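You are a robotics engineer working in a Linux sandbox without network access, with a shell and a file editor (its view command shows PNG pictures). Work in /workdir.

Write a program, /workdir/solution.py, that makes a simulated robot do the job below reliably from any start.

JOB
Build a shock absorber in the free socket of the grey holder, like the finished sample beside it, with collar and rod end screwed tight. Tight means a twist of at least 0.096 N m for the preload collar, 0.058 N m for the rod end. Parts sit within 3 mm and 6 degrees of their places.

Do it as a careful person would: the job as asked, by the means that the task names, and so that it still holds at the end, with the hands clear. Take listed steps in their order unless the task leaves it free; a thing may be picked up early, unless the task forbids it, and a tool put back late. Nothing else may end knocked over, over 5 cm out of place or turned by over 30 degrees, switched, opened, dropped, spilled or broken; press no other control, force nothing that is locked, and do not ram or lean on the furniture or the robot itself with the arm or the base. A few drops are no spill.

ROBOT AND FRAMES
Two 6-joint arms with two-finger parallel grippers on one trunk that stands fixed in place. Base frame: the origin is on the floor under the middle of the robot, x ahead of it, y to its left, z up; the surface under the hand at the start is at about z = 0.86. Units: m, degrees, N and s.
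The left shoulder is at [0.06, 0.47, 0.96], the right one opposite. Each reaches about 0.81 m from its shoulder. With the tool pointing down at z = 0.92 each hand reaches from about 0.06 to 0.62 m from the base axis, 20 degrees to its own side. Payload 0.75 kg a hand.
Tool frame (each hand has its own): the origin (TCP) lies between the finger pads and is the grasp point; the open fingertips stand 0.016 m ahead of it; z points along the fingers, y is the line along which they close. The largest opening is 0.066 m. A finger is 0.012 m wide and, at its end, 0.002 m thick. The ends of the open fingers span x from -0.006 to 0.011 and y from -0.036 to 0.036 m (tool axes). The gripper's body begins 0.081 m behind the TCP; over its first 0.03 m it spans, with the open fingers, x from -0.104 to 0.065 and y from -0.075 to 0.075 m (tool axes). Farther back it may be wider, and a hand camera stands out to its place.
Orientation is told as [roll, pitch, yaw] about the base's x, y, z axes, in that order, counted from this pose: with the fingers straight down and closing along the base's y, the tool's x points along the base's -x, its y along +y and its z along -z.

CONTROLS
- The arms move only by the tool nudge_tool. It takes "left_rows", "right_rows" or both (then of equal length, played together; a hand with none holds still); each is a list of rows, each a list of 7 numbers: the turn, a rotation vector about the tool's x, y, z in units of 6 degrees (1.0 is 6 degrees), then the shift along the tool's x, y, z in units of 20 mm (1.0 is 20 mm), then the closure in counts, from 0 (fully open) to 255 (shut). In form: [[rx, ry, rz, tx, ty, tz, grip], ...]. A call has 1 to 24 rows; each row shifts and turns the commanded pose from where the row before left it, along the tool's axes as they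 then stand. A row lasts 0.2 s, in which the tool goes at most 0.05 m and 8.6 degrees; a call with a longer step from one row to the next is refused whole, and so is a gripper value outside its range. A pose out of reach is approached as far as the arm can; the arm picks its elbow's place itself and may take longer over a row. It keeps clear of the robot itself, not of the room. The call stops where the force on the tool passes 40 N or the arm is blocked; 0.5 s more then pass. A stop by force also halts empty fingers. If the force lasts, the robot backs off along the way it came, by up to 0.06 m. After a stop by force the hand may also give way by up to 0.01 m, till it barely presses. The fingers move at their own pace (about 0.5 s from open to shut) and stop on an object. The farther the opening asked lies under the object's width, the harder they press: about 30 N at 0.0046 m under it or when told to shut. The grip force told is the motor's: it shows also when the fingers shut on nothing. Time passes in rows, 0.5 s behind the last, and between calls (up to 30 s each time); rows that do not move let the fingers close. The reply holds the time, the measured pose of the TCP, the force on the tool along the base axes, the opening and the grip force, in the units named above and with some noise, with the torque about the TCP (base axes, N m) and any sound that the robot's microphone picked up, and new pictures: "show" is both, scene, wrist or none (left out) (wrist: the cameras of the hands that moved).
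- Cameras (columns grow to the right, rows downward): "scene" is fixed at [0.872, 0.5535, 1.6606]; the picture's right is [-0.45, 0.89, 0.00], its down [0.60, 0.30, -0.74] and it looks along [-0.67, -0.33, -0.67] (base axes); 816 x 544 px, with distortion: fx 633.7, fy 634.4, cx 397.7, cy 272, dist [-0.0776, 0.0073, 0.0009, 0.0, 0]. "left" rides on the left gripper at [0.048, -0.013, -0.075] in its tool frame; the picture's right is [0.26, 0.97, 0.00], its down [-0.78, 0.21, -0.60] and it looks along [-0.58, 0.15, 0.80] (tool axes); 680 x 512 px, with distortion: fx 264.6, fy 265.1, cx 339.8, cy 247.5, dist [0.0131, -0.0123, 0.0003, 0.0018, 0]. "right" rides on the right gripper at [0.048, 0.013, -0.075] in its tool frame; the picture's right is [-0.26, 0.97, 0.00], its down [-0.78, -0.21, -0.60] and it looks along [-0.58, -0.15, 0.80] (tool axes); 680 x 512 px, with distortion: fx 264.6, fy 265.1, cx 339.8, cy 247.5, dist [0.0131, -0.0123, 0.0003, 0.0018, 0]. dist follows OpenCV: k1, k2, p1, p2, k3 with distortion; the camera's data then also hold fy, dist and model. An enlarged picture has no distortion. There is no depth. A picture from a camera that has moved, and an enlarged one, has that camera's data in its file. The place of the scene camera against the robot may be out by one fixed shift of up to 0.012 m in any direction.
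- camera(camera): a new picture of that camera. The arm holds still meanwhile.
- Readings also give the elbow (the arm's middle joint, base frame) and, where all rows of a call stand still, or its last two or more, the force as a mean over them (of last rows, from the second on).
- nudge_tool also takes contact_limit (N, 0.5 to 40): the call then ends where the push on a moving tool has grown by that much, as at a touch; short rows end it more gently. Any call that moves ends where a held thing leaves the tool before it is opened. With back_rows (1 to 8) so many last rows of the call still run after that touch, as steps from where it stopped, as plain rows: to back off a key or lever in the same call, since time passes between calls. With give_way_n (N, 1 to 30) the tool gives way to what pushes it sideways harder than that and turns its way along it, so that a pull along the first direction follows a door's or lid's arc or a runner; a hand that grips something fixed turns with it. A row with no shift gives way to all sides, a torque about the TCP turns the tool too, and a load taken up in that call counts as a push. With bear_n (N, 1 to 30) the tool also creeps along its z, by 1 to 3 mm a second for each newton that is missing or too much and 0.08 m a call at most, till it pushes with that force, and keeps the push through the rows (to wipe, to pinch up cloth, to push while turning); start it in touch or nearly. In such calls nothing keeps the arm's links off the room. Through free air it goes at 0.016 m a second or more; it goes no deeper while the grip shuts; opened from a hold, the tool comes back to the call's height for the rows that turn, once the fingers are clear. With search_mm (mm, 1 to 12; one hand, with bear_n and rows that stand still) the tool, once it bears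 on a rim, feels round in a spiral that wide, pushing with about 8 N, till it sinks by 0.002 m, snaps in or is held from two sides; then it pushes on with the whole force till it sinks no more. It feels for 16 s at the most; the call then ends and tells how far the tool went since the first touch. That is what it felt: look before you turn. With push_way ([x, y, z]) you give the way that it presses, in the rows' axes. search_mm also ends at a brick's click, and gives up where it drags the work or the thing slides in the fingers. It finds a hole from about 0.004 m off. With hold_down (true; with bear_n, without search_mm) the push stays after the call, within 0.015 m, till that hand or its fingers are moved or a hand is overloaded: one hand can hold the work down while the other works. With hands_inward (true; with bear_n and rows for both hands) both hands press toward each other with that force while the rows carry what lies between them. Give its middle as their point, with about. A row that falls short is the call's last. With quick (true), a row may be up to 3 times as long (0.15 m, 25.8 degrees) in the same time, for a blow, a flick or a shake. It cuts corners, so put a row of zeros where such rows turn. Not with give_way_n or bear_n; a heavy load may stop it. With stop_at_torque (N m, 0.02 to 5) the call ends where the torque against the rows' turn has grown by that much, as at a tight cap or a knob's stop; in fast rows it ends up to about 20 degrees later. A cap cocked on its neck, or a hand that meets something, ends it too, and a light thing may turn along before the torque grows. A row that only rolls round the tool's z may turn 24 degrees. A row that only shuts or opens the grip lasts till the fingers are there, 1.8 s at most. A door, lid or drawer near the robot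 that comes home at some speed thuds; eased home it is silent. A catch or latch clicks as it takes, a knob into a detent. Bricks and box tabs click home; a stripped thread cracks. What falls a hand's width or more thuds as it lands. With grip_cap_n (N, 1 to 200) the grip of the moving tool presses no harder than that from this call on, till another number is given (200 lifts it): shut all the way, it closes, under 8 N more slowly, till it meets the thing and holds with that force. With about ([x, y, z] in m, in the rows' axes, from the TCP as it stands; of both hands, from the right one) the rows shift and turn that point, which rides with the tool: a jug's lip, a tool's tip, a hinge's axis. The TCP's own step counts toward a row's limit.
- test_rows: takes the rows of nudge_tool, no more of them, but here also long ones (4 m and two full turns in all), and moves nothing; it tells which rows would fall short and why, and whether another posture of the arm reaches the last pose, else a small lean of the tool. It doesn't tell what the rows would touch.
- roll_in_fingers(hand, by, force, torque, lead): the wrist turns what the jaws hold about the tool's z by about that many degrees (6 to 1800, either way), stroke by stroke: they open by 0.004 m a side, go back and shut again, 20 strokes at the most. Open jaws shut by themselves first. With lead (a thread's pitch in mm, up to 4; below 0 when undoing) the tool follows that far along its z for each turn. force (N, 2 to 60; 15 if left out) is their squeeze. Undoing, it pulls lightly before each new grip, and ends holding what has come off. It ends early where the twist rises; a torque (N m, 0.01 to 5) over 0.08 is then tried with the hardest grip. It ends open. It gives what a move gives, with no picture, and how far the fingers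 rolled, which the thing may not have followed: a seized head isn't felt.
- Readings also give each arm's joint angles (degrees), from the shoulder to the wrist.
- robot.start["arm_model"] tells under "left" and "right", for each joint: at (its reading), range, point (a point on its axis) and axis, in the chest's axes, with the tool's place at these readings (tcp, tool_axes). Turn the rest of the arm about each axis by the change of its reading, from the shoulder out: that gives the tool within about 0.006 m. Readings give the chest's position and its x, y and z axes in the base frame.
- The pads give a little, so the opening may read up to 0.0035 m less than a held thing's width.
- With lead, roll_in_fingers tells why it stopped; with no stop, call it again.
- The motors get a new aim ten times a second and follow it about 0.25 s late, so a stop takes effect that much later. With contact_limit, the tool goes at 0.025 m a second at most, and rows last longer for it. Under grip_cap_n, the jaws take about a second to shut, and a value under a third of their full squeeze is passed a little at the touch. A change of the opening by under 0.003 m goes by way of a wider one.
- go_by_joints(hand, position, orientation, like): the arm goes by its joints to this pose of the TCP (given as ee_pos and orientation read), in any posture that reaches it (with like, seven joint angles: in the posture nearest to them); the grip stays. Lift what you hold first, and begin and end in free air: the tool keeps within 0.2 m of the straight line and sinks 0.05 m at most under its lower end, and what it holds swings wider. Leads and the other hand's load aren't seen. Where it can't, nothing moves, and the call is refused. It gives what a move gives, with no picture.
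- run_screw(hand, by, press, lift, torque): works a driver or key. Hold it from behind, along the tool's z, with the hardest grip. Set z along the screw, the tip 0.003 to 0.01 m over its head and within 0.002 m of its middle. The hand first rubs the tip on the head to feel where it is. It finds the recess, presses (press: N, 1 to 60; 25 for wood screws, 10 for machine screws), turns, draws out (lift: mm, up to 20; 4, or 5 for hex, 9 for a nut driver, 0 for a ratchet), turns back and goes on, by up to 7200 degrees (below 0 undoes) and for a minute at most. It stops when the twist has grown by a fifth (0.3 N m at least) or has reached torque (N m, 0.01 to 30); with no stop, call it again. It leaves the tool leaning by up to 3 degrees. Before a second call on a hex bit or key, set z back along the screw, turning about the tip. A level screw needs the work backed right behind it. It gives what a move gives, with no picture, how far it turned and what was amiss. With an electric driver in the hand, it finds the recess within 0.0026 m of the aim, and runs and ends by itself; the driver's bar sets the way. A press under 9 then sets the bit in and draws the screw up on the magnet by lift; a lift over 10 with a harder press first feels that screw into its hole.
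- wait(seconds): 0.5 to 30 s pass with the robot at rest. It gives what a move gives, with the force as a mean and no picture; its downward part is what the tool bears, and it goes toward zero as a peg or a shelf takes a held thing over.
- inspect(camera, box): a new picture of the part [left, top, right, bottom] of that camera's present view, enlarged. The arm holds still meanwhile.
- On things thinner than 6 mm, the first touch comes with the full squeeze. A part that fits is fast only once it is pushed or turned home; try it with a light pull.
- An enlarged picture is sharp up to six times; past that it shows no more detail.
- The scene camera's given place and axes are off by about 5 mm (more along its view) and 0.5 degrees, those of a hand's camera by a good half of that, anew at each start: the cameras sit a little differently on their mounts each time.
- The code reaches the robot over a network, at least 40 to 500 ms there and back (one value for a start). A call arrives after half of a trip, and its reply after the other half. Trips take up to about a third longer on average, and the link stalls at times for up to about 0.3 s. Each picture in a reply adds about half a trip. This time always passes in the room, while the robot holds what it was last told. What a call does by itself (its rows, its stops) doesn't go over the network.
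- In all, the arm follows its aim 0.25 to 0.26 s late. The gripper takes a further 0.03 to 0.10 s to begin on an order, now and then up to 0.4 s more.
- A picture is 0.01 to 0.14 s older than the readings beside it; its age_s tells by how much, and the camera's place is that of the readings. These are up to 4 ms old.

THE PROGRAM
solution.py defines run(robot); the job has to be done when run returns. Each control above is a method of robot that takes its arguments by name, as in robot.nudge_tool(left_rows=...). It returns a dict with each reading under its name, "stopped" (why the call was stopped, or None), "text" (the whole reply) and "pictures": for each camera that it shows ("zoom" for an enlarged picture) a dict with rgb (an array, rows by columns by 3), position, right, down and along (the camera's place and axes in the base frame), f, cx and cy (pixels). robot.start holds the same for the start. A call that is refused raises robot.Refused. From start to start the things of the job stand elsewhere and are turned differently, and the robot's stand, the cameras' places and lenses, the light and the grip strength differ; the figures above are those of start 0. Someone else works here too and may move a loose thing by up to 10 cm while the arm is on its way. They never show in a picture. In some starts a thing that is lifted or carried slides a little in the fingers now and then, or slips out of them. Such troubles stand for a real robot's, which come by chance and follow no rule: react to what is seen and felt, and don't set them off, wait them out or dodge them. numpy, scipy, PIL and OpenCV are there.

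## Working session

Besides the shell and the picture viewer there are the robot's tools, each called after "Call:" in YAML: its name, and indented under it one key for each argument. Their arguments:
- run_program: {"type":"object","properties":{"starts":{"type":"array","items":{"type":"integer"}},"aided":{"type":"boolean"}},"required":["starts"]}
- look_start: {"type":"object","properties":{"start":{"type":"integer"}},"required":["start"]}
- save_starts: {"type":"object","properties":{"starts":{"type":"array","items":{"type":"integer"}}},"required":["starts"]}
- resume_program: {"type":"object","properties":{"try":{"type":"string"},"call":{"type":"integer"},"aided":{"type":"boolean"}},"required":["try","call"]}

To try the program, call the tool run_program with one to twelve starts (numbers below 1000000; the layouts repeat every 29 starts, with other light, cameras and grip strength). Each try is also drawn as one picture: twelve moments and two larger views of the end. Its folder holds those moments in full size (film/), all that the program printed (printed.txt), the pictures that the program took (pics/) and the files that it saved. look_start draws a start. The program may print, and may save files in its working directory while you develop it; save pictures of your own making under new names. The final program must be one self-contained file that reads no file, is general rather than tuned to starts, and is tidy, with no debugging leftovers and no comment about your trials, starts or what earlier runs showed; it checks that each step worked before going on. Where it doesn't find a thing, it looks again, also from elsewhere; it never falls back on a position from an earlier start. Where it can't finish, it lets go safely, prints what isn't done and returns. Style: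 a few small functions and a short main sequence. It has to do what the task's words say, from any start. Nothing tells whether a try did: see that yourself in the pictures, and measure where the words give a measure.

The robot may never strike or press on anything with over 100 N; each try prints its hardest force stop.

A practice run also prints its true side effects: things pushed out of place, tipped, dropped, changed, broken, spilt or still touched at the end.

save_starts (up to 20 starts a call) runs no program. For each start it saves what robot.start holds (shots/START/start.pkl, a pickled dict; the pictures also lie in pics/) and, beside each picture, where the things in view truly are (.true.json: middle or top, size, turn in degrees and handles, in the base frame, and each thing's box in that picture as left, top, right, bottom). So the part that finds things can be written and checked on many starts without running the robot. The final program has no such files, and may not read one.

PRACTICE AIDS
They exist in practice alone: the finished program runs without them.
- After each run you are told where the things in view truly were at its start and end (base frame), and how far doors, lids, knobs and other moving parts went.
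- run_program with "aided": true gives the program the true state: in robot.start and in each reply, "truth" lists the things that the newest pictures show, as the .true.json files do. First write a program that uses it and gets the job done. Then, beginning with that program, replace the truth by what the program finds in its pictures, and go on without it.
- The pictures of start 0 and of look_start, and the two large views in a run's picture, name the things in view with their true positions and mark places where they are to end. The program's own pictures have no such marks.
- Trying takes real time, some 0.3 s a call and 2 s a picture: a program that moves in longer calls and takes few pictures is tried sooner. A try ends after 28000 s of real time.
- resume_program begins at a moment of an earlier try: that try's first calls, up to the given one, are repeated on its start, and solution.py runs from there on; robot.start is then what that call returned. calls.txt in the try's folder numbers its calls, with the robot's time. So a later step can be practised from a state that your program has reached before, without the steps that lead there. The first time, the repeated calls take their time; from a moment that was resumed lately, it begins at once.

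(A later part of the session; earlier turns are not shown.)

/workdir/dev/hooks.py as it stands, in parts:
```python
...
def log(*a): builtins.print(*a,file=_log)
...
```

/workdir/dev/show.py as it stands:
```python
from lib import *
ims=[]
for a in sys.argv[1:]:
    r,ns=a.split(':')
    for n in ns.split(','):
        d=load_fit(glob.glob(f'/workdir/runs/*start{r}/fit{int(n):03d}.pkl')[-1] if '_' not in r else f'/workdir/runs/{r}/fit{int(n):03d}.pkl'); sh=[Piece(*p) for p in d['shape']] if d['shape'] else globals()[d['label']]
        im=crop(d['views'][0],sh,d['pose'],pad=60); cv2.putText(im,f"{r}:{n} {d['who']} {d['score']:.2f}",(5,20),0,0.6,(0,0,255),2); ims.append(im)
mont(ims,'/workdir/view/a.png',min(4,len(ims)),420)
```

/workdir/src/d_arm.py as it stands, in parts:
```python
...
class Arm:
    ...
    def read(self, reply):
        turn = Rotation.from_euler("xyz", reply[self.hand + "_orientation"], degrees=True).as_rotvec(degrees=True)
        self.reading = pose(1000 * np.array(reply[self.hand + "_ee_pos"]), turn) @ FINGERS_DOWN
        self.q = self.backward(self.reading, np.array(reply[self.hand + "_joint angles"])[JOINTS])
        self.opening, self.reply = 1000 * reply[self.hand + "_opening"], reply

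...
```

Call:
run_program:
  starts: [174,175,176,177,178,179,180,181]

```text
start 174: the program ran to its end; ended at 476 s after 464 calls; force stops 0; side effects: none; picture: runs/036_start174/film.png
truly, at the start (base frame, m): shock body middle [0.375, 0.008, 0.925], turned -90.0 degrees; bump stop middle [0.415, 0.032, 0.866], turned -5.0 degrees; shock spring middle [0.309, 0.085, 0.892], turned 94.0 degrees; spring cup middle [0.462, 0.003, 0.867], turned -152.0 degrees; preload collar middle [0.334, -0.187, 0.865], turned -110.0 degrees; rod end middle [0.32, -0.126, 0.873], turned 133.0 degrees; finished shock absorber middle [0.425, -0.152, 0.936], turned -90.0 degrees; oil bottle cap middle [0.518, -0.168, 0.954], turned -65.0 degrees; oil bottle cap middle [0.535, -0.232, 0.954], turned -112.0 degrees; shock oil bottle middle [0.518, -0.168, 0.909], turned -65.0 degrees; shock oil bottle middle [0.535, -0.232, 0.909], turned -112.0 degrees; pinion gear middle [0.497, -0.111, 0.865], turned -40.0 degrees; pinion gear middle [0.513, -0.072, 0.865], turned -90.0 degrees; pinion gear middle [0.536, -0.122, 0.865], turned 10.0 degrees; felt dauber middle [0.502, -0.353, 0.895], turned -90.0 degrees; shock absorber middle [0.518, 0.163, 0.867], turned 0.0 degrees
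truly, at the end (base frame, m): shock body middle [0.377, -0.16, 0.87], turned -163.0 degrees; bump stop middle [0.415, 0.032, 0.866], turned -5.0 degrees; shock spring middle [0.309, 0.085, 0.892], turned 94.0 degrees; spring cup middle [0.466, 0.009, 0.867], turned -161.0 degrees; preload collar middle [0.334, -0.188, 0.865], turned -109.0 degrees; rod end middle [0.306, -0.164, 0.866], turned 2.0 degrees; body clip middle [0.308, 0.454, 0.964], turned -43.0 degrees; body clip middle [0.305, 0.45, 0.947], turned -43.0 degrees; left rear wheel middle [0.295, 0.501, 0.91], turned to -0.0 degrees (shut 0.0, open 360.0); car battery middle [0.433, 0.522, 0.902], turned -43.0 degrees; battery lead middle [0.494, 0.454, 0.918]; run-in motor switch middle [0.49, 0.318, 0.935], slid to 0.0 (shut 0.0, open 0.008); car lead middle [0.45, 0.602, 0.937]; battery lead middle [0.503, 0.465, 0.916]; car lead middle [0.46, 0.603, 0.936]; run-in motor middle [0.477, 0.336, 0.897], turned -43.0 degrees
truly, parts that move: left rear wheel turns from 0 (shut) to 360 (open) degrees: -0 at the start, -0 to -0 on the way, -0 at the end; run-in motor switch slides from 0 (shut) to 8 (open) mm: 0 at the start, 0 to 0 on the way, 0 at the end; speed dial turns from 0 (shut) to 180 (open) degrees: 0 at the start, 0 to 0 on the way, 0 at the end; right rear wheel turns from 0 (shut) to 360 (open) degrees: -0 at the start, -0 to -0 on the way, -0 at the end; motor spindle turns from 0 (shut) to 360 (open) degrees: 0.1 at the start, 0.1 to 0.1 on the way, 0.1 at the end
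trouble: test drop
trouble: the shock body does not go on
trouble: the shock body is not where it was seen
trouble: the shock body does not go on
trouble: the shock body is not where it was seen
trouble: there is no room to take the shock body
trouble: there is no room to take the shock body
trouble: there is no room to take the shock body
trouble: there is no room to take the shock body
trouble: there is no room to take the shock body
Not done: shock body, preload collar, bump stop, shock spring, spring cup, rod end; there is no room to take the shock body.

start 175: the program ran to its end; ended at 1210 s after 897 calls; force stops 0; side effects: none; picture: runs/036_start175/film.png
truly, at the start (base frame, m): shock body middle [0.425, -0.042, 0.925], turned -90.0 degrees; bump stop middle [0.408, -0.225, 0.866], turned -14.0 degrees; shock spring middle [0.342, -0.009, 0.892], turned -70.0 degrees; spring cup middle [0.392, -0.342, 0.867], turned 141.0 degrees; preload collar middle [0.35, -0.177, 0.865], turned -94.0 degrees; rod end middle [0.373, -0.121, 0.873], turned -15.0 degrees; finished shock absorber middle [0.475, -0.202, 0.936], turned -90.0 degrees; oil bottle cap middle [0.568, -0.218, 0.954], turned -65.0 degrees; body clip middle [0.408, 0.355, 0.946], turned -43.0 degrees; body clip middle [0.412, 0.357, 0.958], turned -43.0 degrees; shock absorber middle [0.568, 0.113, 0.867], turned 0.0 degrees; run-in motor switch middle [0.54, 0.268, 0.935], slid to 0.0 (shut 0.0, open 0.008); oil bottle cap middle [0.585, -0.282, 0.954], turned -112.0 degrees; shock stand middle [0.58, 0.01, 0.877], turned -90.0 degrees; speed dial middle [0.56, 0.249, 0.938], turned to 0.0 degrees (shut 0.0, open 180.0); body clip middle [0.358, 0.404, 0.964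], turned -43.0 degrees
truly, at the end (base frame, m): shock body middle [0.475, -0.13, 0.927], turned 148.0 degrees; bump stop middle [0.475, -0.131, 0.952], turned -36.0 degrees; shock spring middle [0.476, -0.13, 0.935], turned -125.0 degrees; spring cup middle [0.475, -0.13, 0.971], turned 91.0 degrees; preload collar middle [0.475, -0.13, 0.898], turned -143.0 degrees; rod end middle [0.475, -0.13, 0.991], turned 180.0 degrees; body clip middle [0.358, 0.404, 0.964], turned -43.0 degrees; body clip middle [0.355, 0.4, 0.947], turned -43.0 degrees; left rear wheel middle [0.345, 0.451, 0.91], turned to -0.0 degrees (shut 0.0, open 360.0); body clip middle [0.412, 0.357, 0.958], turned -43.0 degrees; body clip middle [0.408, 0.355, 0.946], turned -43.0 degrees; right rear wheel middle [0.455, 0.349, 0.91], turned to -0.0 degrees (shut 0.0, open 360.0); motor spindle middle [0.47, 0.336, 0.91], turned to 0.1 degrees (shut 0.0, open 360.0); car battery middle [0.483, 0.472, 0.902], turned -43.0 degrees; car lead middle [0.5, 0.552, 0.937]; car lead middle [0.51, 0.553, 0.936]
truly, parts that move: run-in motor switch slides from 0 (shut) to 8 (open) mm: 0 at the start, 0 to 0 on the way, 0 at the end; speed dial turns from 0 (shut) to 180 (open) degrees: 0 at the start, 0 to 0 on the way, 0 at the end; left rear wheel turns from 0 (shut) to 360 (open) degrees: -0 at the start, -0 to -0 on the way, -0 at the end; right rear wheel turns from 0 (shut) to 360 (open) degrees: -0 at the start, -0 to -0 on the way, -0 at the end; motor spindle turns from 0 (shut) to 360 (open) degrees: 0.1 at the start, 0.1 to 0.1 on the way, 0.1 at the end; spur gear turns from 0 (shut) to 360 (open) degrees: -0 at the start, -0 to -0 on the way, -0 at the end
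trouble: test drop
trouble: the right hand has no clear way
trouble: the right hand has no clear way
trouble: test drop
trouble: test drop
trouble: the bump stop is not where it was seen
trouble: test drop
trouble: test drop
trouble: test drop
The shock absorber is built, with collar and rod end tight.

start 176: the program ran to its end; ended at 1190 s after 941 calls; force stops 0; side effects: none; picture: runs/036_start176/film.png
truly, at the start (base frame, m): shock body middle [0.425, 0.158, 0.925], turned -90.0 degrees; bump stop middle [0.41, 0.092, 0.866], turned 112.0 degrees; shock spring middle [0.481, -0.128, 0.892], turned 171.0 degrees; spring cup middle [0.373, 0.239, 0.867], turned -94.0 degrees; preload collar middle [0.366, -0.058, 0.865], turned 80.0 degrees; rod end middle [0.504, -0.08, 0.873], turned 16.0 degrees; finished shock absorber middle [0.475, -0.002, 0.936], turned -90.0 degrees; oil bottle cap middle [0.568, -0.018, 0.954], turned -65.0 degrees; oil bottle cap middle [0.585, -0.082, 0.954], turned -112.0 degrees; pinion gear middle [0.547, 0.039, 0.865], turned -40.0 degrees; felt dauber middle [0.552, -0.203, 0.895], turned -90.0 degrees; pinion gear middle [0.563, 0.078, 0.865], turned -90.0 degrees; shock oil bottle middle [0.568, -0.018, 0.909], turned -65.0 degrees; shock oil bottle middle [0.585, -0.082, 0.909], turned -112.0 degrees; shock stand middle [0.58, 0.21, 0.877], turned -90.0 degrees; pinion gear middle [0.586, 0.028, 0.865], turned 10.0 degrees
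truly, at the end (base frame, m): shock body middle [0.475, 0.07, 0.927], turned 150.0 degrees; bump stop middle [0.475, 0.069, 0.952], turned 79.0 degrees; shock spring middle [0.476, 0.07, 0.936], turned 142.0 degrees; spring cup middle [0.415, 0.216, 0.867], turned -146.0 degrees; preload collar middle [0.475, 0.07, 0.899], turned 124.0 degrees; rod end middle [0.504, -0.08, 0.873], turned 16.0 degrees; body clip middle [0.358, 0.604, 0.964], turned -43.0 degrees; body clip middle [0.355, 0.6, 0.947], turned -43.0 degrees; left rear wheel middle [0.345, 0.651, 0.91], turned to -0.0 degrees (shut 0.0, open 360.0); run-in motor switch middle [0.54, 0.468, 0.935], slid to 0.0 (shut 0.0, open 0.008); run-in motor middle [0.527, 0.486, 0.897], turned -43.0 degrees; battery lead middle [0.544, 0.604, 0.918]; car battery middle [0.483, 0.672, 0.902], turned -43.0 degrees; battery lead middle [0.553, 0.616, 0.916]; shock absorber middle [0.568, 0.313, 0.867], turned 0.0 degrees
truly, parts that move: left rear wheel turns from 0 (shut) to 360 (open) degrees: -0 at the start, -0 to -0 on the way, -0 at the end; run-in motor switch slides from 0 (shut) to 8 (open) mm: 0 at the start, 0 to 0 on the way, 0 at the end; speed dial turns from 0 (shut) to 180 (open) degrees: 0 at the start, 0 to 0 on the way, 0 at the end
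trouble: test drop
trouble: test drop
trouble: test drop
trouble: test drop
trouble: test drop
trouble: the spring cup is not where it was seen
trouble: the spring cup is not seen in its place
trouble: the spring cup is not where it was seen
trouble: the spring cup is not where it was seen
trouble: the spring cup is not where it was seen
trouble: the spring cup is not where it was seen
trouble: the spring cup is not where it was seen
trouble: the spring cup is not where it was seen
trouble: the spring cup is not where it was seen
Not done: spring cup, rod end; the spring cup is not where it was seen.

start 177: the program ran to its end; ended at 349 s after 327 calls; force stops 0; side effects: shock body is still touched; picture: runs/036_start177/film.png
truly, at the start (base frame, m): shock body middle [0.375, 0.058, 0.925], turned -90.0 degrees; bump stop middle [0.282, 0.091, 0.866], turned 32.0 degrees; shock spring middle [0.341, -0.283, 0.892], turned 33.0 degrees; spring cup middle [0.313, -0.042, 0.867], turned -136.0 degrees; preload collar middle [0.334, -0.148, 0.865], turned 13.0 degrees; rod end middle [0.343, -0.199, 0.873], turned -94.0 degrees; finished shock absorber middle [0.425, -0.102, 0.936], turned -90.0 degrees; felt dauber middle [0.502, -0.303, 0.895], turned -90.0 degrees; oil bottle cap middle [0.535, -0.182, 0.954], turned -112.0 degrees; tin of tyre dressing middle [0.52, -0.35, 0.864], turned -90.0 degrees; oil bottle cap middle [0.518, -0.118, 0.954], turned -65.0 degrees; pinion gear middle [0.513, -0.022, 0.865], turned -90.0 degrees; shock stand middle [0.53, 0.11, 0.877], turned -90.0 degrees; pinion gear middle [0.497, -0.061, 0.865], turned -40.0 degrees; shock oil bottle middle [0.535, -0.182, 0.909], turned -112.0 degrees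; spare wheel middle [0.545, -0.415, 0.873], turned -90.0 degrees
truly, at the end (base frame, m): shock body middle [0.427, -0.032, 0.97], turned 91.0 degrees; bump stop middle [0.282, 0.091, 0.866], turned 32.0 degrees; shock spring middle [0.341, -0.283, 0.892], turned 33.0 degrees; spring cup middle [0.313, -0.042, 0.867], turned -136.0 degrees; preload collar middle [0.334, -0.148, 0.865], turned 13.0 degrees; rod end middle [0.343, -0.199, 0.873], turned -94.0 degrees; finished shock absorber middle [0.425, -0.102, 0.936], turned -90.0 degrees; oil bottle cap middle [0.518, -0.118, 0.954], turned -65.0 degrees; pinion gear middle [0.497, -0.061, 0.865], turned -40.0 degrees; pinion gear middle [0.513, -0.022, 0.865], turned -90.0 degrees; shock oil bottle middle [0.518, -0.118, 0.909], turned -65.0 degrees; pinion gear middle [0.536, -0.072, 0.865], turned 10.0 degrees; oil bottle cap middle [0.535, -0.182, 0.954], turned -112.0 degrees; shock stand middle [0.53, 0.11, 0.877], turned -90.0 degrees; shock oil bottle middle [0.535, -0.182, 0.909], turned -112.0 degrees; spare battery middle [0.595, 0.05, 0.872], turned -97.0 degrees
truly, parts that move: left rear wheel turns from 0 (shut) to 360 (open) degrees: -0 at the start, -0 to -0 on the way, -0 at the end; right rear wheel turns from 0 (shut) to 360 (open) degrees: -0 at the start, -0 to -0 on the way, -0 at the end; spur gear turns from 0 (shut) to 360 (open) degrees: -0 at the start, -0 to -0 on the way, -0 at the end; run-in motor switch slides from 0 (shut) to 8 (open) mm: 0 at the start, 0 to 0 on the way, 0 at the end; speed dial turns from 0 (shut) to 180 (open) degrees: 0 at the start, 0 to 0 on the way, 0 at the end; motor spindle turns from 0 (shut) to 360 (open) degrees: 0.1 at the start, 0.1 to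 0.1 on the way, 0.1 at the end
trouble: test drop
trouble: the shock body is not where it was seen
trouble: the shock body is not where it was seen
trouble: the shock body is not where it was seen
trouble: the shock body is not where it was seen
trouble: the shock body does not go on
trouble: the left hand has no clear way
trouble: the left hand has no clear way
trouble: the left hand has no clear way
trouble: the left hand has no clear way
Not done: shock body, preload collar, bump stop, shock spring, spring cup, rod end; the left hand has no clear way.
trouble: the left hand has no clear way
The left hand could not be parked: the left hand has no clear way.
trouble: the left hand has no clear way
The right hand could not be parked: the left hand has no clear way.

start 178: the program ran to its end; ended at 353 s after 389 calls; force stops 0; side effects: shock body on the floor; picture: runs/036_start178/film.png
truly, at the start (base frame, m): shock body middle [0.425, 0.108, 0.925], turned -90.0 degrees; bump stop middle [0.362, 0.131, 0.866], turned 22.0 degrees; shock spring middle [0.391, -0.009, 0.892], turned -102.0 degrees; spring cup middle [0.424, -0.233, 0.867], turned -93.0 degrees; preload collar middle [0.433, -0.126, 0.865], turned 115.0 degrees; rod end middle [0.466, -0.248, 0.873], turned -176.0 degrees; finished shock absorber middle [0.475, -0.052, 0.936], turned -90.0 degrees; oil bottle cap middle [0.568, -0.068, 0.954], turned -65.0 degrees; oil bottle cap middle [0.585, -0.132, 0.954], turned -112.0 degrees; shock oil bottle middle [0.568, -0.068, 0.909], turned -65.0 degrees; pinion gear middle [0.547, -0.011, 0.865], turned -40.0 degrees; pinion gear middle [0.563, 0.028, 0.865], turned -90.0 degrees; shock oil bottle middle [0.585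, -0.132, 0.909], turned -112.0 degrees; shock stand middle [0.58, 0.16, 0.877], turned -90.0 degrees; felt dauber middle [0.552, -0.253, 0.895], turned -90.0 degrees; shock absorber middle [0.568, 0.263, 0.867], turned 0.0 degrees
truly, at the end (base frame, m): shock body middle [0.787, 0.379, 0.01], turned -63.0 degrees; bump stop middle [0.362, 0.131, 0.866], turned 22.0 degrees; shock spring middle [0.391, -0.009, 0.892], turned -102.0 degrees; spring cup middle [0.424, -0.233, 0.867], turned -93.0 degrees; preload collar middle [0.433, -0.126, 0.865], turned 115.0 degrees; rod end middle [0.466, -0.248, 0.873], turned -176.0 degrees; body clip middle [0.358, 0.554, 0.964], turned -43.0 degrees; body clip middle [0.355, 0.55, 0.947], turned -43.0 degrees; left rear wheel middle [0.345, 0.601, 0.91], turned to -0.0 degrees (shut 0.0, open 360.0); run-in motor middle [0.527, 0.436, 0.897], turned -43.0 degrees; car battery middle [0.483, 0.622, 0.902], turned -43.0 degrees; battery lead middle [0.544, 0.554, 0.918]; battery lead middle [0.553, 0.565, 0.916]; felt dauber middle [0.552, -0.253, 0.895], turned -90.0 degrees; battery connector middle [0.596, 0.553, 0.924], turned -74.0 degrees; tin of tyre dressing middle [0.57, -0.3, 0.864], turned -90.0 degrees
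truly, parts that move: left rear wheel turns from 0 (shut) to 360 (open) degrees: -0 at the start, -0 to -0 on the way, -0 at the end; run-in motor switch slides from 0 (shut) to 8 (open) mm: 0 at the start, 0 to 0 on the way, 0 at the end; speed dial turns from 0 (shut) to 180 (open) degrees: 0 at the start, 0 to 0 on the way, 0 at the end
trouble: test drop
trouble: the shock body is not where it was seen
trouble: the shock body is not where it was seen
trouble: the shock body is not where it was seen
trouble: the shock body is not where it was seen
trouble: the shock body is not where it was seen
trouble: the shock body is not where it was seen
trouble: the shock body is not where it was seen
trouble: the shock body is not where it was seen
trouble: the shock body is not where it was seen
Not done: shock body, preload collar, bump stop, shock spring, spring cup, rod end; the shock body is not where it was seen.

start 179: the program ran to its end; ended at 1002 s after 838 calls; force stops 0; side effects: none; picture: runs/036_start179/film.png
truly, at the start (base frame, m): shock body middle [0.375, 0.108, 0.925], turned -90.0 degrees; bump stop middle [0.424, 0.252, 0.866], turned 79.0 degrees; shock spring middle [0.441, 0.108, 0.892], turned 96.0 degrees; spring cup middle [0.298, 0.171, 0.867], turned 9.0 degrees; preload collar middle [0.329, 0.001, 0.865], turned 16.0 degrees; rod end middle [0.46, -0.177, 0.873], turned -145.0 degrees; finished shock absorber middle [0.425, -0.052, 0.936], turned -90.0 degrees; shock absorber middle [0.518, 0.263, 0.867], turned 0.0 degrees; speed dial middle [0.51, 0.399, 0.938], turned to 0.0 degrees (shut 0.0, open 180.0); run-in motor switch middle [0.49, 0.418, 0.935], slid to 0.0 (shut 0.0, open 0.008); shock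 stand middle [0.53, 0.16, 0.877], turned -90.0 degrees; oil bottle cap middle [0.518, -0.068, 0.954], turned -65.0 degrees; shock absorber middle [0.557, 0.263, 0.867], turned 12.0 degrees; oil bottle cap middle [0.535, -0.132, 0.954], turned -112.0 degrees; body clip middle [0.362, 0.507, 0.958], turned -43.0 degrees; body clip middle [0.358, 0.505, 0.946], turned -43.0 degrees
truly, at the end (base frame, m): shock body middle [0.425, 0.02, 0.927], turned 90.0 degrees; bump stop middle [0.425, 0.02, 0.952], turned 33.0 degrees; shock spring middle [0.424, 0.02, 0.936], turned 92.0 degrees; spring cup middle [0.333, 0.14, 0.867], turned 93.0 degrees; preload collar middle [0.425, 0.02, 0.899], turned 20.0 degrees; rod end middle [0.46, -0.177, 0.873], turned -145.0 degrees; body clip middle [0.308, 0.554, 0.964], turned -43.0 degrees; body clip middle [0.362, 0.507, 0.958], turned -43.0 degrees; body clip middle [0.358, 0.505, 0.946], turned -43.0 degrees; body clip middle [0.305, 0.55, 0.947], turned -43.0 degrees; right rear wheel middle [0.405, 0.5, 0.91], turned to -0.0 degrees (shut 0.0, open 360.0); motor spindle middle [0.42, 0.486, 0.91], turned to 0.1 degrees (shut 0.0, open 360.0); left rear wheel middle [0.295, 0.601, 0.91], turned to -0.0 degrees (shut 0.0, open 360.0); spur gear middle [0.411, 0.562, 0.925], turned to -0.0 degrees (shut 0.0, open 360.0); run-in motor switch middle [0.49, 0.418, 0.935], slid to 0.0 (shut 0.0, open 0.008); speed dial middle [0.51, 0.399, 0.938], turned to 0.0 degrees (shut 0.0, open 180.0)
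truly, parts that move: speed dial turns from 0 (shut) to 180 (open) degrees: 0 at the start, 0 to 0 on the way, 0 at the end; run-in motor switch slides from 0 (shut) to 8 (open) mm: 0 at the start, 0 to 0 on the way, 0 at the end; right rear wheel turns from 0 (shut) to 360 (open) degrees: -0 at the start, -0 to -0 on the way, -0 at the end; motor spindle turns from 0 (shut) to 360 (open) degrees: 0.1 at the start, 0.1 to 0.1 on the way, 0.1 at the end; left rear wheel turns from 0 (shut) to 360 (open) degrees: -0 at the start, -0 to -0 on the way, -0 at the end; spur gear turns from 0 (shut) to 360 (open) degrees: -0 at the start, -0 to -0 on the way, -0 at the end
trouble: test drop
trouble: the shock body is not where it was seen
trouble: test drop
trouble: test drop
trouble: test drop
trouble: test drop
trouble: the spring cup is not where it was seen
trouble: the spring cup is not where it was seen
trouble: the spring cup is not where it was seen
trouble: the spring cup is not where it was seen
trouble: the spring cup is not where it was seen
trouble: the spring cup is not where it was seen
trouble: the spring cup is not where it was seen
trouble: the spring cup is not where it was seen
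trouble: the spring cup is not where it was seen
Not done: spring cup, rod end; the spring cup is not where it was seen.

start 180: the program ran to its end; ended at 768 s after 876 calls; force stops 0; side effects: shock body on the floor; picture: runs/036_start180/film.png
truly, at the start (base frame, m): shock body middle [0.375, 0.108, 0.925], turned -90.0 degrees; bump stop middle [0.383, -0.179, 0.866], turned 176.0 degrees; shock spring middle [0.45, 0.116, 0.892], turned -90.0 degrees; spring cup middle [0.25, 0.172, 0.867], turned -119.0 degrees; preload collar middle [0.322, -0.025, 0.865], turned -17.0 degrees; rod end middle [0.376, -0.12, 0.873], turned -174.0 degrees; finished shock absorber middle [0.425, -0.052, 0.936], turned -90.0 degrees; oil bottle cap middle [0.518, -0.068, 0.954], turned -65.0 degrees; oil bottle cap middle [0.535, -0.132, 0.954], turned -112.0 degrees; shock oil bottle middle [0.518, -0.068, 0.909], turned -65.0 degrees; pinion gear middle [0.497, -0.011, 0.865], turned -40.0 degrees; shock oil bottle middle [0.535, -0.132, 0.909], turned -112.0 degrees; pinion gear middle [0.513, 0.028, 0.865], turned -90.0 degrees; pinion gear middle [0.536, -0.022, 0.865], turned 10.0 degrees; shock stand middle [0.53, 0.16, 0.877], turned -90.0 degrees; shock absorber middle [0.518, 0.263, 0.867], turned 0.0 degrees
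truly, at the end (base frame, m): shock body middle [0.154, 0.302, 0.01], turned 160.0 degrees; bump stop middle [0.383, -0.179, 0.866], turned 176.0 degrees; shock spring middle [0.431, 0.14, 0.873], turned -142.0 degrees; spring cup middle [0.25, 0.172, 0.867], turned -119.0 degrees; preload collar middle [0.322, -0.025, 0.865], turned -17.0 degrees; rod end middle [0.376, -0.12, 0.873], turned -174.0 degrees; body clip middle [0.308, 0.554, 0.964], turned -43.0 degrees; body clip middle [0.362, 0.507, 0.958], turned -43.0 degrees; body clip middle [0.358, 0.505, 0.946], turned -43.0 degrees; body clip middle [0.305, 0.55, 0.947], turned -43.0 degrees; right rear wheel middle [0.405, 0.5, 0.91], turned to -0.0 degrees (shut 0.0, open 360.0); left rear wheel middle [0.295, 0.601, 0.91], turned to -0.0 degrees (shut 0.0, open 360.0); spur gear middle [0.411, 0.562, 0.925], turned to -0.0 degrees (shut 0.0, open 360.0); run-in motor middle [0.477, 0.436, 0.897], turned -43.0 degrees; car battery middle [0.433, 0.622, 0.902], turned -43.0 degrees; battery connector middle [0.546, 0.553, 0.924], turned -74.0 degrees
truly, parts that move: right rear wheel turns from 0 (shut) to 360 (open) degrees: -0 at the start, -0 to -0 on the way, -0 at the end; left rear wheel turns from 0 (shut) to 360 (open) degrees: -0 at the start, -0 to -0 on the way, -0 at the end; spur gear turns from 0 (shut) to 360 (open) degrees: -0 at the start, -0 to -0 on the way, -0 at the end; motor spindle turns from 0 (shut) to 360 (open) degrees: 0.1 at the start, 0.1 to 0.1 on the way, 0.1 at the end; run-in motor switch slides from 0 (shut) to 8 (open) mm: 0 at the start, 0 to 0 on the way, 0 at the end; speed dial turns from 0 (shut) to 180 (open) degrees: 0 at the start, 0 to 0 on the way, 0 at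 the end
trouble: test drop
trouble: the shock body is not where it was seen
trouble: the shock body is not where it was seen
trouble: the shock body is not where it was seen
trouble: the shock body is not where it was seen
trouble: the shock body is not seen in its place
trouble: the shock body is not where it was seen
trouble: the shock body is not seen in its place
trouble: the shock body is not where it was seen
trouble: the shock body is not seen in its place
Not done: shock body, preload collar, bump stop, shock spring, spring cup, rod end; the shock body is not seen in its place.

start 181: the program ran to its end; ended at 1310 s after 793 calls; force stops 0; side effects: none; picture: runs/036_start181/film.png
truly, at the start (base frame, m): shock body middle [0.375, 0.108, 0.925], turned -90.0 degrees; bump stop middle [0.351, 0.17, 0.866], turned 179.0 degrees; shock spring middle [0.303, -0.035, 0.892], turned -10.0 degrees; spring cup middle [0.463, 0.091, 0.867], turned 179.0 degrees; preload collar middle [0.294, -0.119, 0.865], turned -35.0 degrees; rod end middle [0.356, -0.058, 0.873], turned 137.0 degrees; finished shock absorber middle [0.425, -0.052, 0.936], turned -90.0 degrees; oil bottle cap middle [0.535, -0.132, 0.954], turned -112.0 degrees; oil bottle cap middle [0.518, -0.068, 0.954], turned -65.0 degrees; shock oil bottle middle [0.535, -0.132, 0.909], turned -112.0 degrees; felt dauber middle [0.502, -0.253, 0.895], turned -90.0 degrees; shock oil bottle middle [0.518, -0.068, 0.909], turned -65.0 degrees; shock stand middle [0.53, 0.16, 0.877], turned -90.0 degrees; pinion gear middle [0.513, 0.028, 0.865], turned -90.0 degrees; pinion gear middle [0.497, -0.011, 0.865], turned -40.0 degrees; tin of tyre dressing middle [0.52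, -0.3, 0.864], turned -90.0 degrees
truly, at the end (base frame, m): shock body middle [0.425, 0.02, 0.927], turned -92.0 degrees; bump stop middle [0.425, 0.02, 0.952], turned -143.0 degrees; shock spring middle [0.425, 0.019, 0.935], turned 22.0 degrees; spring cup middle [0.425, 0.02, 0.971], turned 154.0 degrees; preload collar middle [0.425, 0.02, 0.898], turned -61.0 degrees; rod end middle [0.425, 0.02, 0.991], turned -24.0 degrees; body clip middle [0.308, 0.554, 0.964], turned -43.0 degrees; body clip middle [0.305, 0.55, 0.947], turned -43.0 degrees; left rear wheel middle [0.295, 0.601, 0.91], turned to -0.0 degrees (shut 0.0, open 360.0); run-in motor middle [0.477, 0.436, 0.897], turned -43.0 degrees; battery lead middle [0.494, 0.554, 0.918]; car battery middle [0.433, 0.622, 0.902], turned -43.0 degrees; battery lead middle [0.503, 0.565, 0.916]; battery connector middle [0.546, 0.553, 0.924], turned -74.0 degrees; felt dauber middle [0.502, -0.253, 0.895], turned -90.0 degrees; spare wheel middle [0.545, -0.365, 0.873], turned -90.0 degrees
truly, parts that move: left rear wheel turns from 0 (shut) to 360 (open) degrees: -0 at the start, -0 to -0 on the way, -0 at the end; run-in motor switch slides from 0 (shut) to 8 (open) mm: 0 at the start, 0 to 0 on the way, 0 at the end; speed dial turns from 0 (shut) to 180 (open) degrees: 0 at the start, 0 to 0 on the way, 0 at the end
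trouble: test drop
trouble: test drop
trouble: the bump stop is not where it was seen
trouble: test drop
trouble: test drop
trouble: test drop
trouble: test drop
The shock absorber is built, with collar and rod end tight.
```

```bash
cd /workdir; cat > dev/tr.py <<'EOF'
import sys,re
run=sys.argv[1]; part=sys.argv[2]; n=int(sys.argv[3]) if len(sys.argv)>3 else 60; skip=int(sys.argv[4]) if len(sys.argv)>4 else 0
L=open(f'/workdir/runs/{run}/log.txt').read().splitlines()
i=next(k for k,l in enumerate(L) if 'DROPPED' in l and part in l); out=[]; plans=[]
for l in L[i:]:
    if l.startswith('plan_way'): plans.append(l); continue
    if plans: out.append(plans[0][:120]+f' (+{len(plans)-1})'); plans=[]
    if l.startswith(('route','learn','likely','   >>','settle')) or ' sight ' in l: continue
    m=re.match(r'\s+fit\d+ spot \S+ (\S+)',l)
    if m and float(m[1])<0.42: continue
    out.append(re.sub(r' +',' ',l)[:135])
print('\n'.join(out[skip:skip+n]))
EOF
python3 dev/tr.py 036_start174 body 24; echo; python3 dev/tr.py 036_start177 body 34; echo; python3 dev/tr.py 036_start178 body 12;  echo; python3 dev/tr.py 036_start180 body 26
```

```text
!! DROPPED shock body
!! TROUBLE in pick : test drop
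travel err [-0.7 -0.2 -2.5] r n=62 t=101 corner [-223.9 -87.6 287.7] F [-1.2, -3.1, -3.2] open 66.0 q [ 80 -11 86 -25 94 67]
 fit062 spot body@91 0.57 off [ 3.9 6.4 1.5 -2.9 3.1 -1.5] at [ 8.9 62.2 1.5]
 fit065 spot body@105 0.44 off [ 9.1 1.9 2.4 0.2 -2.6 -2.7] at [ 2.8 52. 2.4]
plan_way --- shock body tilt 91 right lean -31 take -46 put -30 margin -13 score -56 [array([  8.9,  62.2, -46.5])] (+24)
travel err [-0.7 -0.1 -0.4] l n=81 t=118 corner [-1.1 72. 40.4] F [-7.3, 9.9, -1.1] open 65.8 q [53 46 46 -1 74 2]
 fit066 find body@91 0.57 off [ 1.2 0.5 -0.3 -6.7 2.3 -0.3] at [10.1 61.7 -0.3]
 fit067 find body@91 0.53 off [-1.2 -0.1 1.5 -0.2 0.6 0.1] at [ 9.3 62.6 1.3]
 fit068 find body@91 0.57 off [-1.2 -0. 1.6 -0.2 0.7 0.1] at [ 9.4 62.6 1.3]
sink True err [-0.1 -0.3 0.6] l n=87 t=122 corner [12.7 59.6 7.6] F [2.3, -3.3, 1.8] open 36.7 q [52 52 42 0 71 1]
 fit069 check body@91 0.64 off [ 0.2 -1.3 -0.5 -5.8 -0.1 -0.2] at [ 8.5 61.7 36.5]
check held [ 14.8 -2. 20. -2.1 -160.6 -17.4] open 18.2
travel err [-2.4 -2. 4.8] l n=91 t=131 corner [-140.7 34.4 40.8] F [0.5, -1.5, 2.4] open 18.2 q [ 70 32 74 -10 55 -7]
 fit070 check body@91 0.68 off [-0.2 -0.5 0.2 -6.4 0. 0.2] at [-142.8 37.8 35. ]
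check held [ 14.9 -2.4 19.7 -3.8 -159.4 -26.3] open 18.2
sink False err [ 0.6 -1.2 1.3] l n=102 t=142 corner [-137.9 35.2 5.2] F [0.3, -0.2, 6.9] open 18.2 q [ 72 34 78 -21 51 0]
travel err [-1.9 -1.8 -3.1] r n=107 t=155 corner [-147.9 60.1 43.2] F [-3.6, -5.1, 0.4] open 66.0 q [ 53 19 100 35 46 109]
 fit071 find body@91 0.59 off [ 1.4 -2. -0.2 -0.9 1.5 0.5] at [-141.6 38.1 -0.2]
 fit072 find body@91 0.66 off [-0.1 -0.4 0. -0.3 -0.1 -0.1] at [-142. 38.1 -0.1]
sink True err [ 0.1 2.5 -1.1] r n=113 t=160 corner [-143.1 45.6 10.2] F [0.1, 0.9, 2.1] open 37.0 q [ 52 20 104 39 42 102]
 fit073 check body@91 0.69 off [-0.3 -1.2 0. 1.9 0.3 0.8] at [-143.5 37.5 36.5]
check held [ 1.4 -1.3 20.7 -1.4 152. -0.8] open 18.5
travel err [ 2.8 -1.4 -1.9] r n=118 t=172 corner [-46.7 28.4 96.2] F [3.6, 12.4, -1.7] open 18.2 q [ 73 43 61 -59 95 110]

!! DROPPED shock body
!! TROUBLE in pick : test drop
travel err [-1.5 0.5 -3.7] r n=60 t=93 corner [-231.3 -136.9 285.8] F [-0.5, -3.9, -3.1] open 65.9 q [ 81 -11 87 -24 95 66]
 fit061 spot body@91 0.48 off [-10.8 -1.6 6.4 3.9 3.1 -3.4] at [-74.3 138.8 6.4]
 fit062 spot body@105 0.50 off [-8. -6.1 3.9 1.4 3.3 -2.5] at [-79.4 133.5 3.9]
plan_way --- shock body tilt 105 left lean -45 take 126 put -90 margin -22 score -103 [array([-79.4, 133.5, 126.5])] (+24)
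travel err [-2.6 2. -1.5] l n=76 t=107 corner [-90.1 146.5 48.1] F [-2.7, 5.0, 0.5] open 65.8 q [ 53 14 100 -3 51 2]
 fit063 find body@105 0.42 off [-5. 1.9 3.8 -0. 3.6 -1.4] at [-77.9 128.4 3.8]
 fit064 find body@105 0.47 off [-5.4 1.1 3.8 -2.3 7.5 -1.8] at [-77.1 128.5 3.8]
!! TROUBLE in find : the shock body is not where it was seen
travel err [-2.4 1.8 -6.2] r n=81 t=115 corner [-231.7 -135.2 283.5] F [0.1, -4.8, -2.7] open 65.9 q [ 81 -11 87 -24 94 66]
 fit075 spot body@91 0.46 off [-11.1 -1.6 5.8 3.7 3.3 -3.5] at [-74.5 138.4 5.8]
 fit076 spot body@105 0.43 off [-5.8 -5.1 3.3 2.6 0.5 0.8] at [-81.9 134.4 3.3]
 fit079 spot COLLAR 0.61 off [-1.8 0.9 -1.3 -0. 0. 0.1] at [ -90.7 -118.5 -1.3]
 fit080 spot STOP 0.87 off [ 0.3 -0.1 0.8 -0. -0. -0.7] at [-144. 119.8 0.8]
 fit081 spot stop@90 0.64 off [ 2.7 -0.3 0.2 0. 1. 0.5] at [-142.7 122.1 0.2]
 fit082 spot SPRING 0.70 off [-3.9 -7.3 0.4 0.1 0. 11.1] at [ -85.1 -253.3 0.4]
 fit084 spot CUP 0.77 off [-0.2 0.2 0.6 0. -0.1 -1.5] at [-113. -12. 0.6]
 fit085 spot ROD_END 0.69 off [-2.1 -0.4 0.9 0.1 0.1 -3.2] at [ -82.9 -169.7 0.9]
plan_way --- shock body tilt 91 left lean -31 take 143 put -90 margin 11 score -24 [array([-74.5, 138.4, 143.4])] (+0)
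travel err [-34. 23.7 25.1] l n=110 t=135 corner [-94.7 145.3 70.2] F [-3.1, 2.5, -0.2] open 65.8 q [ 53 3 114 1 35 176]
 fit089 find body@91 0.22 off [-0.6 3.3 -0.9 0.1 1.3 -0.3] at [-76.5 135.8 -0.9]
 fit090 find body@91 0.23 off [-0.4 0.8 -0.1 -2.2 1.2 0.6] at [-74.8 137.6 -0.1]
!! TROUBLE in find : the shock body is not where it was seen
travel err [-0.3 0.6 -2.1] r n=115 t=145 corner [-229.6 -136.5 287.2] F [-0.9, -3.6, -2.7] open 65.9 q [ 80 -11 86 -24 95 65]
 fit101 spot body@91 0.45 off [-9. -0.1 6.3 3.8 3. -3.4] at [-74.6 138.8 6.3]
 fit102 spot body@105 0.77 off [-8.3 -3.5 5. 1. 5.1 -4.8] at [-79.1 131.7 5. ]
 fit103 spot COLLAR 0.63 off [-1.6 1. -1.1 -0. 0. 0.1] at [ -90.5 -118. -1.1]
 fit104 spot STOP 0.87 off [ 0.7 0.1 1. 0. -0. -0.8] at [-143.7 120.4 1. ]
 fit105 spot stop@90 0.66 off [ 2.5 -0.4 0.5 0. 3.1 1.1] at [-142.6 122.2 0.5]
 fit106 spot SPRING 0.67 off [-3.9 -7.4 0.3 0.1 -0. 11.3] at [ -84.9 -252.9 0.3]
 fit108 spot CUP 0.77 off [-0.1 0.3 1. 0. -0.1 -1.8] at [-112.8 -11.5 1. ]
 fit109 spot ROD_END 0.73 off [ 3.4 -0.2 0.7 0.1 0. -3.1] at [ -82.4 -169.2 0.7]
plan_way --- shock body tilt 105 left lean -45 take 124 put -90 margin -20 score -96 [array([-79.1, 131.7, 124.1])] (+24)

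!! DROPPED shock body
!! TROUBLE in pick : test drop
travel err [-0.3 -1. -3.3] r n=59 t=93 corner [-272.8 -190.4 288.3] F [-1.4, -4.6, -2.8] open 66.0 q [ 80 -12 87 -26 93 66]
 fit061 spot body@91 0.43 off [ 2.9 1.6 0.2 2.3 -0.4 1.6] at [-216.2 -19.5 0.2]
 fit064 spot body@105 0.45 off [34.5 2.9 0.6 -2. -2.8 0.8] at [-72.4 -19. 0.6]
travel err [-0.5 0.4 -3.4] l n=79 t=106 corner [-275. 155.6 286.4] F [-1.1, 5.1, -3.3] open 65.5 q [ 80 -11 86 -28 95 68]
 fit079 spot body@105 0.50 off [32.4 -0.1 2.9 0.6 -2.5 0.7] at [-74.6 -38.9 2.9]
plan_way --- shock body tilt 105 right lean -50 take -38 put 30 margin -14 score -97 [array([-74.6, -38.9, -38.3])] (+24)
travel err [-1.1 -0.2 -1.4] r n=98 t=123 corner [-57. -54. 51.] F [-7.6, -12.8, -2.2] open 66.0 q [ 57 49 41 -15 91 -84]
 fit080 find body@105 0.22 off [-6. 5.1 5.2 -1.1 -0.9 -0.9] at [-75.3 -31.1 5.2]
 fit081 find body@105 0.30 off [-4.7 12.1 3.6 0.3 -3.3 -1.6] at [-72.1 -26.2 3.6]
!! TROUBLE in find : the shock body is not where it was seen

!! DROPPED shock body
!! TROUBLE in pick : test drop
travel err [-0.7 0. -2.4] r n=65 t=98 corner [-234.7 -188.4 288. ] F [-0.2, -4.8, -3.8] open 66.0 q [ 80 -12 87 -26 97 69]
 fit057 spot BODY 0.45 off [13.3 27.7 0.9 -0. 0.2 -7.4] at [-8. 69.1 0.9]
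 fit060 spot body@70 0.42 off [-41.9 -5.1 2.9 2.5 2.6 0.2] at [ 34.4 105.4 2.9]
 fit068 spot body@105 0.50 off [41.2 4.8 0.9 1.9 -3.5 -0.8] at [ 42. 106.5 0.9]
plan_way --- shock body tilt 105 left lean -45 take 32 put 30 margin -33 score -153 [array([ 42. , 106.5,  32.2])] (+24)
travel err [-0.5 1.9 0.3] l n=84 t=114 corner [21.8 96.1 54.4] F [-7.0, 3.7, -0.3] open 66.0 q [34 48 43 18 99 66]
 fit069 find body@105 0.23 off [ 4.8 3.8 2.4 -0.4 -0.6 0.1] at [ 44. 112.3 2.4]
 fit070 find body@105 0.23 off [12.4 4.1 11.1 -6.7 0.3 1.9] at [ 51.3 115.7 11.1]
!! TROUBLE in find : the shock body is not where it was seen
travel err [-0.2 -0.8 -3.2] r n=89 t=123 corner [-234.2 -189.2 287. ] F [-0.2, -4.2, -3.5] open 66.0 q [ 80 -12 87 -26 97 69]
 fit074 spot BODY 0.43 off [12.6 28.8 1.3 -0. 0.2 -7.1] at [-8.3 67.9 1.3]
 fit085 spot body@105 0.51 off [32.9 0.5 1.7 0.1 0. -0. ] at [32.8 98.7 1.7]
 fit086 spot COLLAR 0.62 off [-2.2 0.2 -0.6 -0. 0. 2.3] at [-102.2 -44.6 -0.6]
 fit087 spot STOP 0.79 off [-0.4 0.5 0.7 -0. -0. -1.2] at [ -42.9 -199.3 0.7]
 fit088 spot stop@90 0.65 off [ 3. 0.5 -1.1 -0. 2.6 0.9] at [ -39.5 -199.5 -1.1]
 fit089 spot SPRING 0.77 off [ 8.4 6.5 -0.7 0.1 -0.1 -0.9] at [26. 96.6 -0.7]
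 fit094 spot ROD_END 0.71 off [ 0.5 4.1 0.1 -0.1 -0.1 -6.8] at [ -48.4 -139.3 0.1]
travel err [-0.1 0.6 -4. ] l n=120 t=142 corner [-220.2 157.6 286. ] F [-0.2, 4.5, -5.0] open 66.0 q [ 80 -11 87 -30 95 65]
travel err [0.9 0.3 0.6] r n=128 t=152 corner [-103.1 -348.1 272.2] F [0.1, 0.8, 2.1] open 66.0 q [ 11 -26 105 27 80 -46]
 fit103 spot CUP 0.70 off [-2.4 5.6 -0.3 -0. 0. -1.4] at [-174.9 152.3 -0.3]
plan_way --- shock body tilt 105 left lean -45 take 39 put 30 margin -33 score -154 [array([32.8, 98.7, 39. ])] (+24)
travel err [-0.2 -0.3 4.1] l n=134 t=163 corner [14.5 83.9 58.2] F [2.1, -0.9, 2.5] open 66.0 q [35 45 50 20 94 72]
 fit104 find body@105 0.16 off [-9.6 7.5 -3.2 -0.9 2.1 -0.5] at [20.9 96. -3.2]
 fit105 find body@105 0.18 off [21.2 -6.9 6. -0.9 -4.4 -0.1] at [ 54.9 102.2 6. ]
```

```bash
cd /workdir/dev; python3 show.py 036_start174:66,73 036_start177:63,102 036_start178:79,80 036_start180:57,68; cd ..; python3 dev/tr.py 036_start174 body 22 24; python3 dev/tr.py 036_start177 body 400 34 | grep -v " spot " | tail -42 | head -30
```

```text
 fit074 check BODY 0.28 off [ 0.8 -0.2 0.4 0.1 3.2 6. ] at [-48.8 28. 41.6]
 fit075 check BODY 0.20 off [-0.6 0.4 1.1 -0.6 -0. -5.7] at [-50.2 28.8 36.2]
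 fit076 check BODY 0.60 off [-3. 2.2 -0.2 0.9 3. -8.6] at [-70.1 40.8 45.8]
check held [ 66.4 -0.4 15.4 -26.5 -93.3 23.9] open 18.2
 fit078 check BODY 0.74 off [ 0.4 -0.3 0.1 -0. -0. -0.1] at [ 0.2 0.2 32.5]
check held [ 66.3 -0.5 15.9 -26.5 -93.4 23.9] open 18.2
 fit079 find_axis HOLDER 0.81 off [ 0.9 -0.8 -0.6 -0. 0.3 -0.8] at [ 0.9 -0.8 -0.6]
sink True err [0.6 0.1 0.6] r n=129 t=181 corner [ 6. -3.4 71.1] F [-1.2, -0.8, 2.1] open 18.2 q [ 69 50 71 -79 96 123]
sink True err [-0.5 0.3 -1.9] r n=133 t=186 corner [ 5.1 -3.1 62.1] F [-1.4, -4.1, 2.2] open 18.2 q [ 69 50 71 -79 96 123]
sink False err [-0.2 0.2 5. ] r n=134 t=187 corner [ 5.3 -3.2 61. ] F [-4.7, -9.4, 6.9] open 18.2 q [ 69 51 71 -79 96 124]
 fit080 check BODY 0.81 off [-0.6 0.4 0.1 0.1 0.1 -1.4] at [ 0.2 -0.2 4.5]
check held [ 66.3 -0.4 15.1 -25.3 -93.5 22.9] open 18.2
lower False
 fit081 check BODY 0.77 off [ 1. -0.2 0.5 -0.1 -0.1 1.2] at [ 2.4 -1.7 32. ]
check held [ 65.7 -0.1 16. -26.3 -93.4 23.7] open 18.2
 fit082 find_axis HOLDER 0.83 off [ 0.5 -0. -0.1 -0.2 -0. -0.1] at [ 1.4 -0.8 -0.7]
sink True err [-0.5 -0.4 -1.3] r n=142 t=194 corner [ 6.3 -4.4 68.4] F [-1.8, -5.9, 1.1] open 18.2 q [ 69 49 71 -78 95 122]
sink True err [-0.4 0.6 -1.4] r n=147 t=199 corner [ 5.9 -3.4 61.9] F [-0.6, -2.5, 2.7] open 18.2 q [ 69 50 71 -78 95 124]
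sink False err [-0.2 0.4 5.1] r n=149 t=201 corner [ 5.1 -3.2 60.5] F [-5.5, -7.3, 10.9] open 18.2 q [ 70 50 71 -79 95 124]
 fit083 check BODY 0.80 off [-0.6 0.3 -0.5 0.1 0.1 -1.1] at [ 0.8 -0.1 3.9]
check held [ 66.3 -0.1 15.4 -25.4 -93.5 22.9] open 18.2
lower False
 fit183 check BODY 0.68 off [ 0.8 0.2 0.8 0. -0. -0.1] at [-3.3 61.5 39.7]
check held [ 65.3 -0.4 13.3 -25.7 -92.2 22.7] open 18.4
 fit185 check BODY 0.70 off [-0.1 0.3 -0.1 0.2 -0. 0. ] at [-4.3 1.4 24. ]
check held [ 65.4 -0.2 13. -25.6 -92.1 22.9] open 18.4
 fit186 find_axis HOLDER 0.73 off [-0.3 -1.3 1. -0.5 0. -0.4] at [-0.3 -1.3 1. ]
sink True err [-0.7 1.2 0.1] l n=248 t=262 corner [-1.9 -8.2 70.9] F [-3.0, 3.5, 1.1] open 18.4 q [ 40 40 90 109 55 -132]
sink False err [ 1.1 -1.1 2.1] l n=257 t=272 corner [ -1.9 -10.1 66.4] F [-0.6, 0.8, 6.6] open 18.4 q [ 40 41 89 109 56 -134]
 fit187 check BODY 0.67 off [-2.7 1.1 -0.3 0.8 2.1 0.1] at [ 0.8 0.8 10.9]
check held [ 65.9 -0.6 10.2 -25.4 -89.9 23. ] open 18.4
lower False
 fit188 check BODY 0.69 off [ 0.3 -0.2 0.1 -0.1 0.1 -0.5] at [ 0.5 -0.8 32.4]
check held [ 65.7 -0.7 10.6 -25.1 -89.9 22.5] open 18.4
 fit189 find_axis HOLDER 0.51 off [ 0. -0.7 -0.7 0.2 -0.4 0.2] at [-0.3 -2. 0.3]
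sink True err [-0.4 1.5 0.3] l n=264 t=277 corner [-1.9 -8.1 71.1] F [-5.3, 4.2, 2.4] open 18.4 q [ 40 41 89 111 59 -135]
sink False err [1.6 0.4 2.1] l n=280 t=293 corner [-3.5 -8.7 66.2] F [-2.5, 3.2, 6.7] open 18.4 q [ 39 43 88 109 61 -138]
 fit190 check BODY 0.73 off [-1. 0.6 0.1 0.6 0.4 1. ] at [ 1.9 -0.3 10.5]
check held [ 65.7 -0.7 9.4 -25.5 -89.2 23.6] open 18.4
lower False
 fit191 check BODY 0.67 off [-0.4 0.3 -0.3 0.1 0.4 -0.5] at [ 0.6 -1.2 33.4]
check held [ 66. -0.7 8.9 -25.1 -88.9 23.1] open 18.4
 fit192 find_axis HOLDER 0.47 off [-0. -0.1 -0.2 -0.2 0. 0.1] at [-0.3 -2.1 0.1]
sink True err [-0. 2.4 0.5] l n=287 t=299 corner [-2. -9.7 71.2] F [-4.9, 3.9, 2.1] open 18.4 q [ 40 42 89 111 59 -135]
sink False err [-0. -0.7 4.6] l n=300 t=313 corner [ -3.9 -12.5 68.8] F [-4.4, 5.5, 6.4] open 18.4 q [ 40 43 88 110 60 -137]
 fit193 check BODY 0.70 off [-0.2 0.5 -0. 0.2 0.1 0.3] at [ 0.4 -3.2 12.7]
check held [ 66. -0.3 8.5 -25.2 -88.6 23.5] open 18.4
lower False
 fit194 check BODY 0.69 off [ 0.6 -0.8 0.6 -0.2 -0.2 -0.6] at [-0.9 -1.6 29.9]
check held [ 65.4 -0.7 9.3 -24.9 -89. 22.9] open 18.4
 fit195 find_axis HOLDER 0.50 off [ 0. -0. -0.1 -0.5 -0.1 -0.1] at [-0.2 -2.1 -0. ]
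sink True err [-0.2 -1.1 -0. ] l n=308 t=320 corner [-0.4 -8.6 70.4] F [1.3, -0.4, 1.7] open 18.4 q [ 40 42 90 116 60 -137]
```

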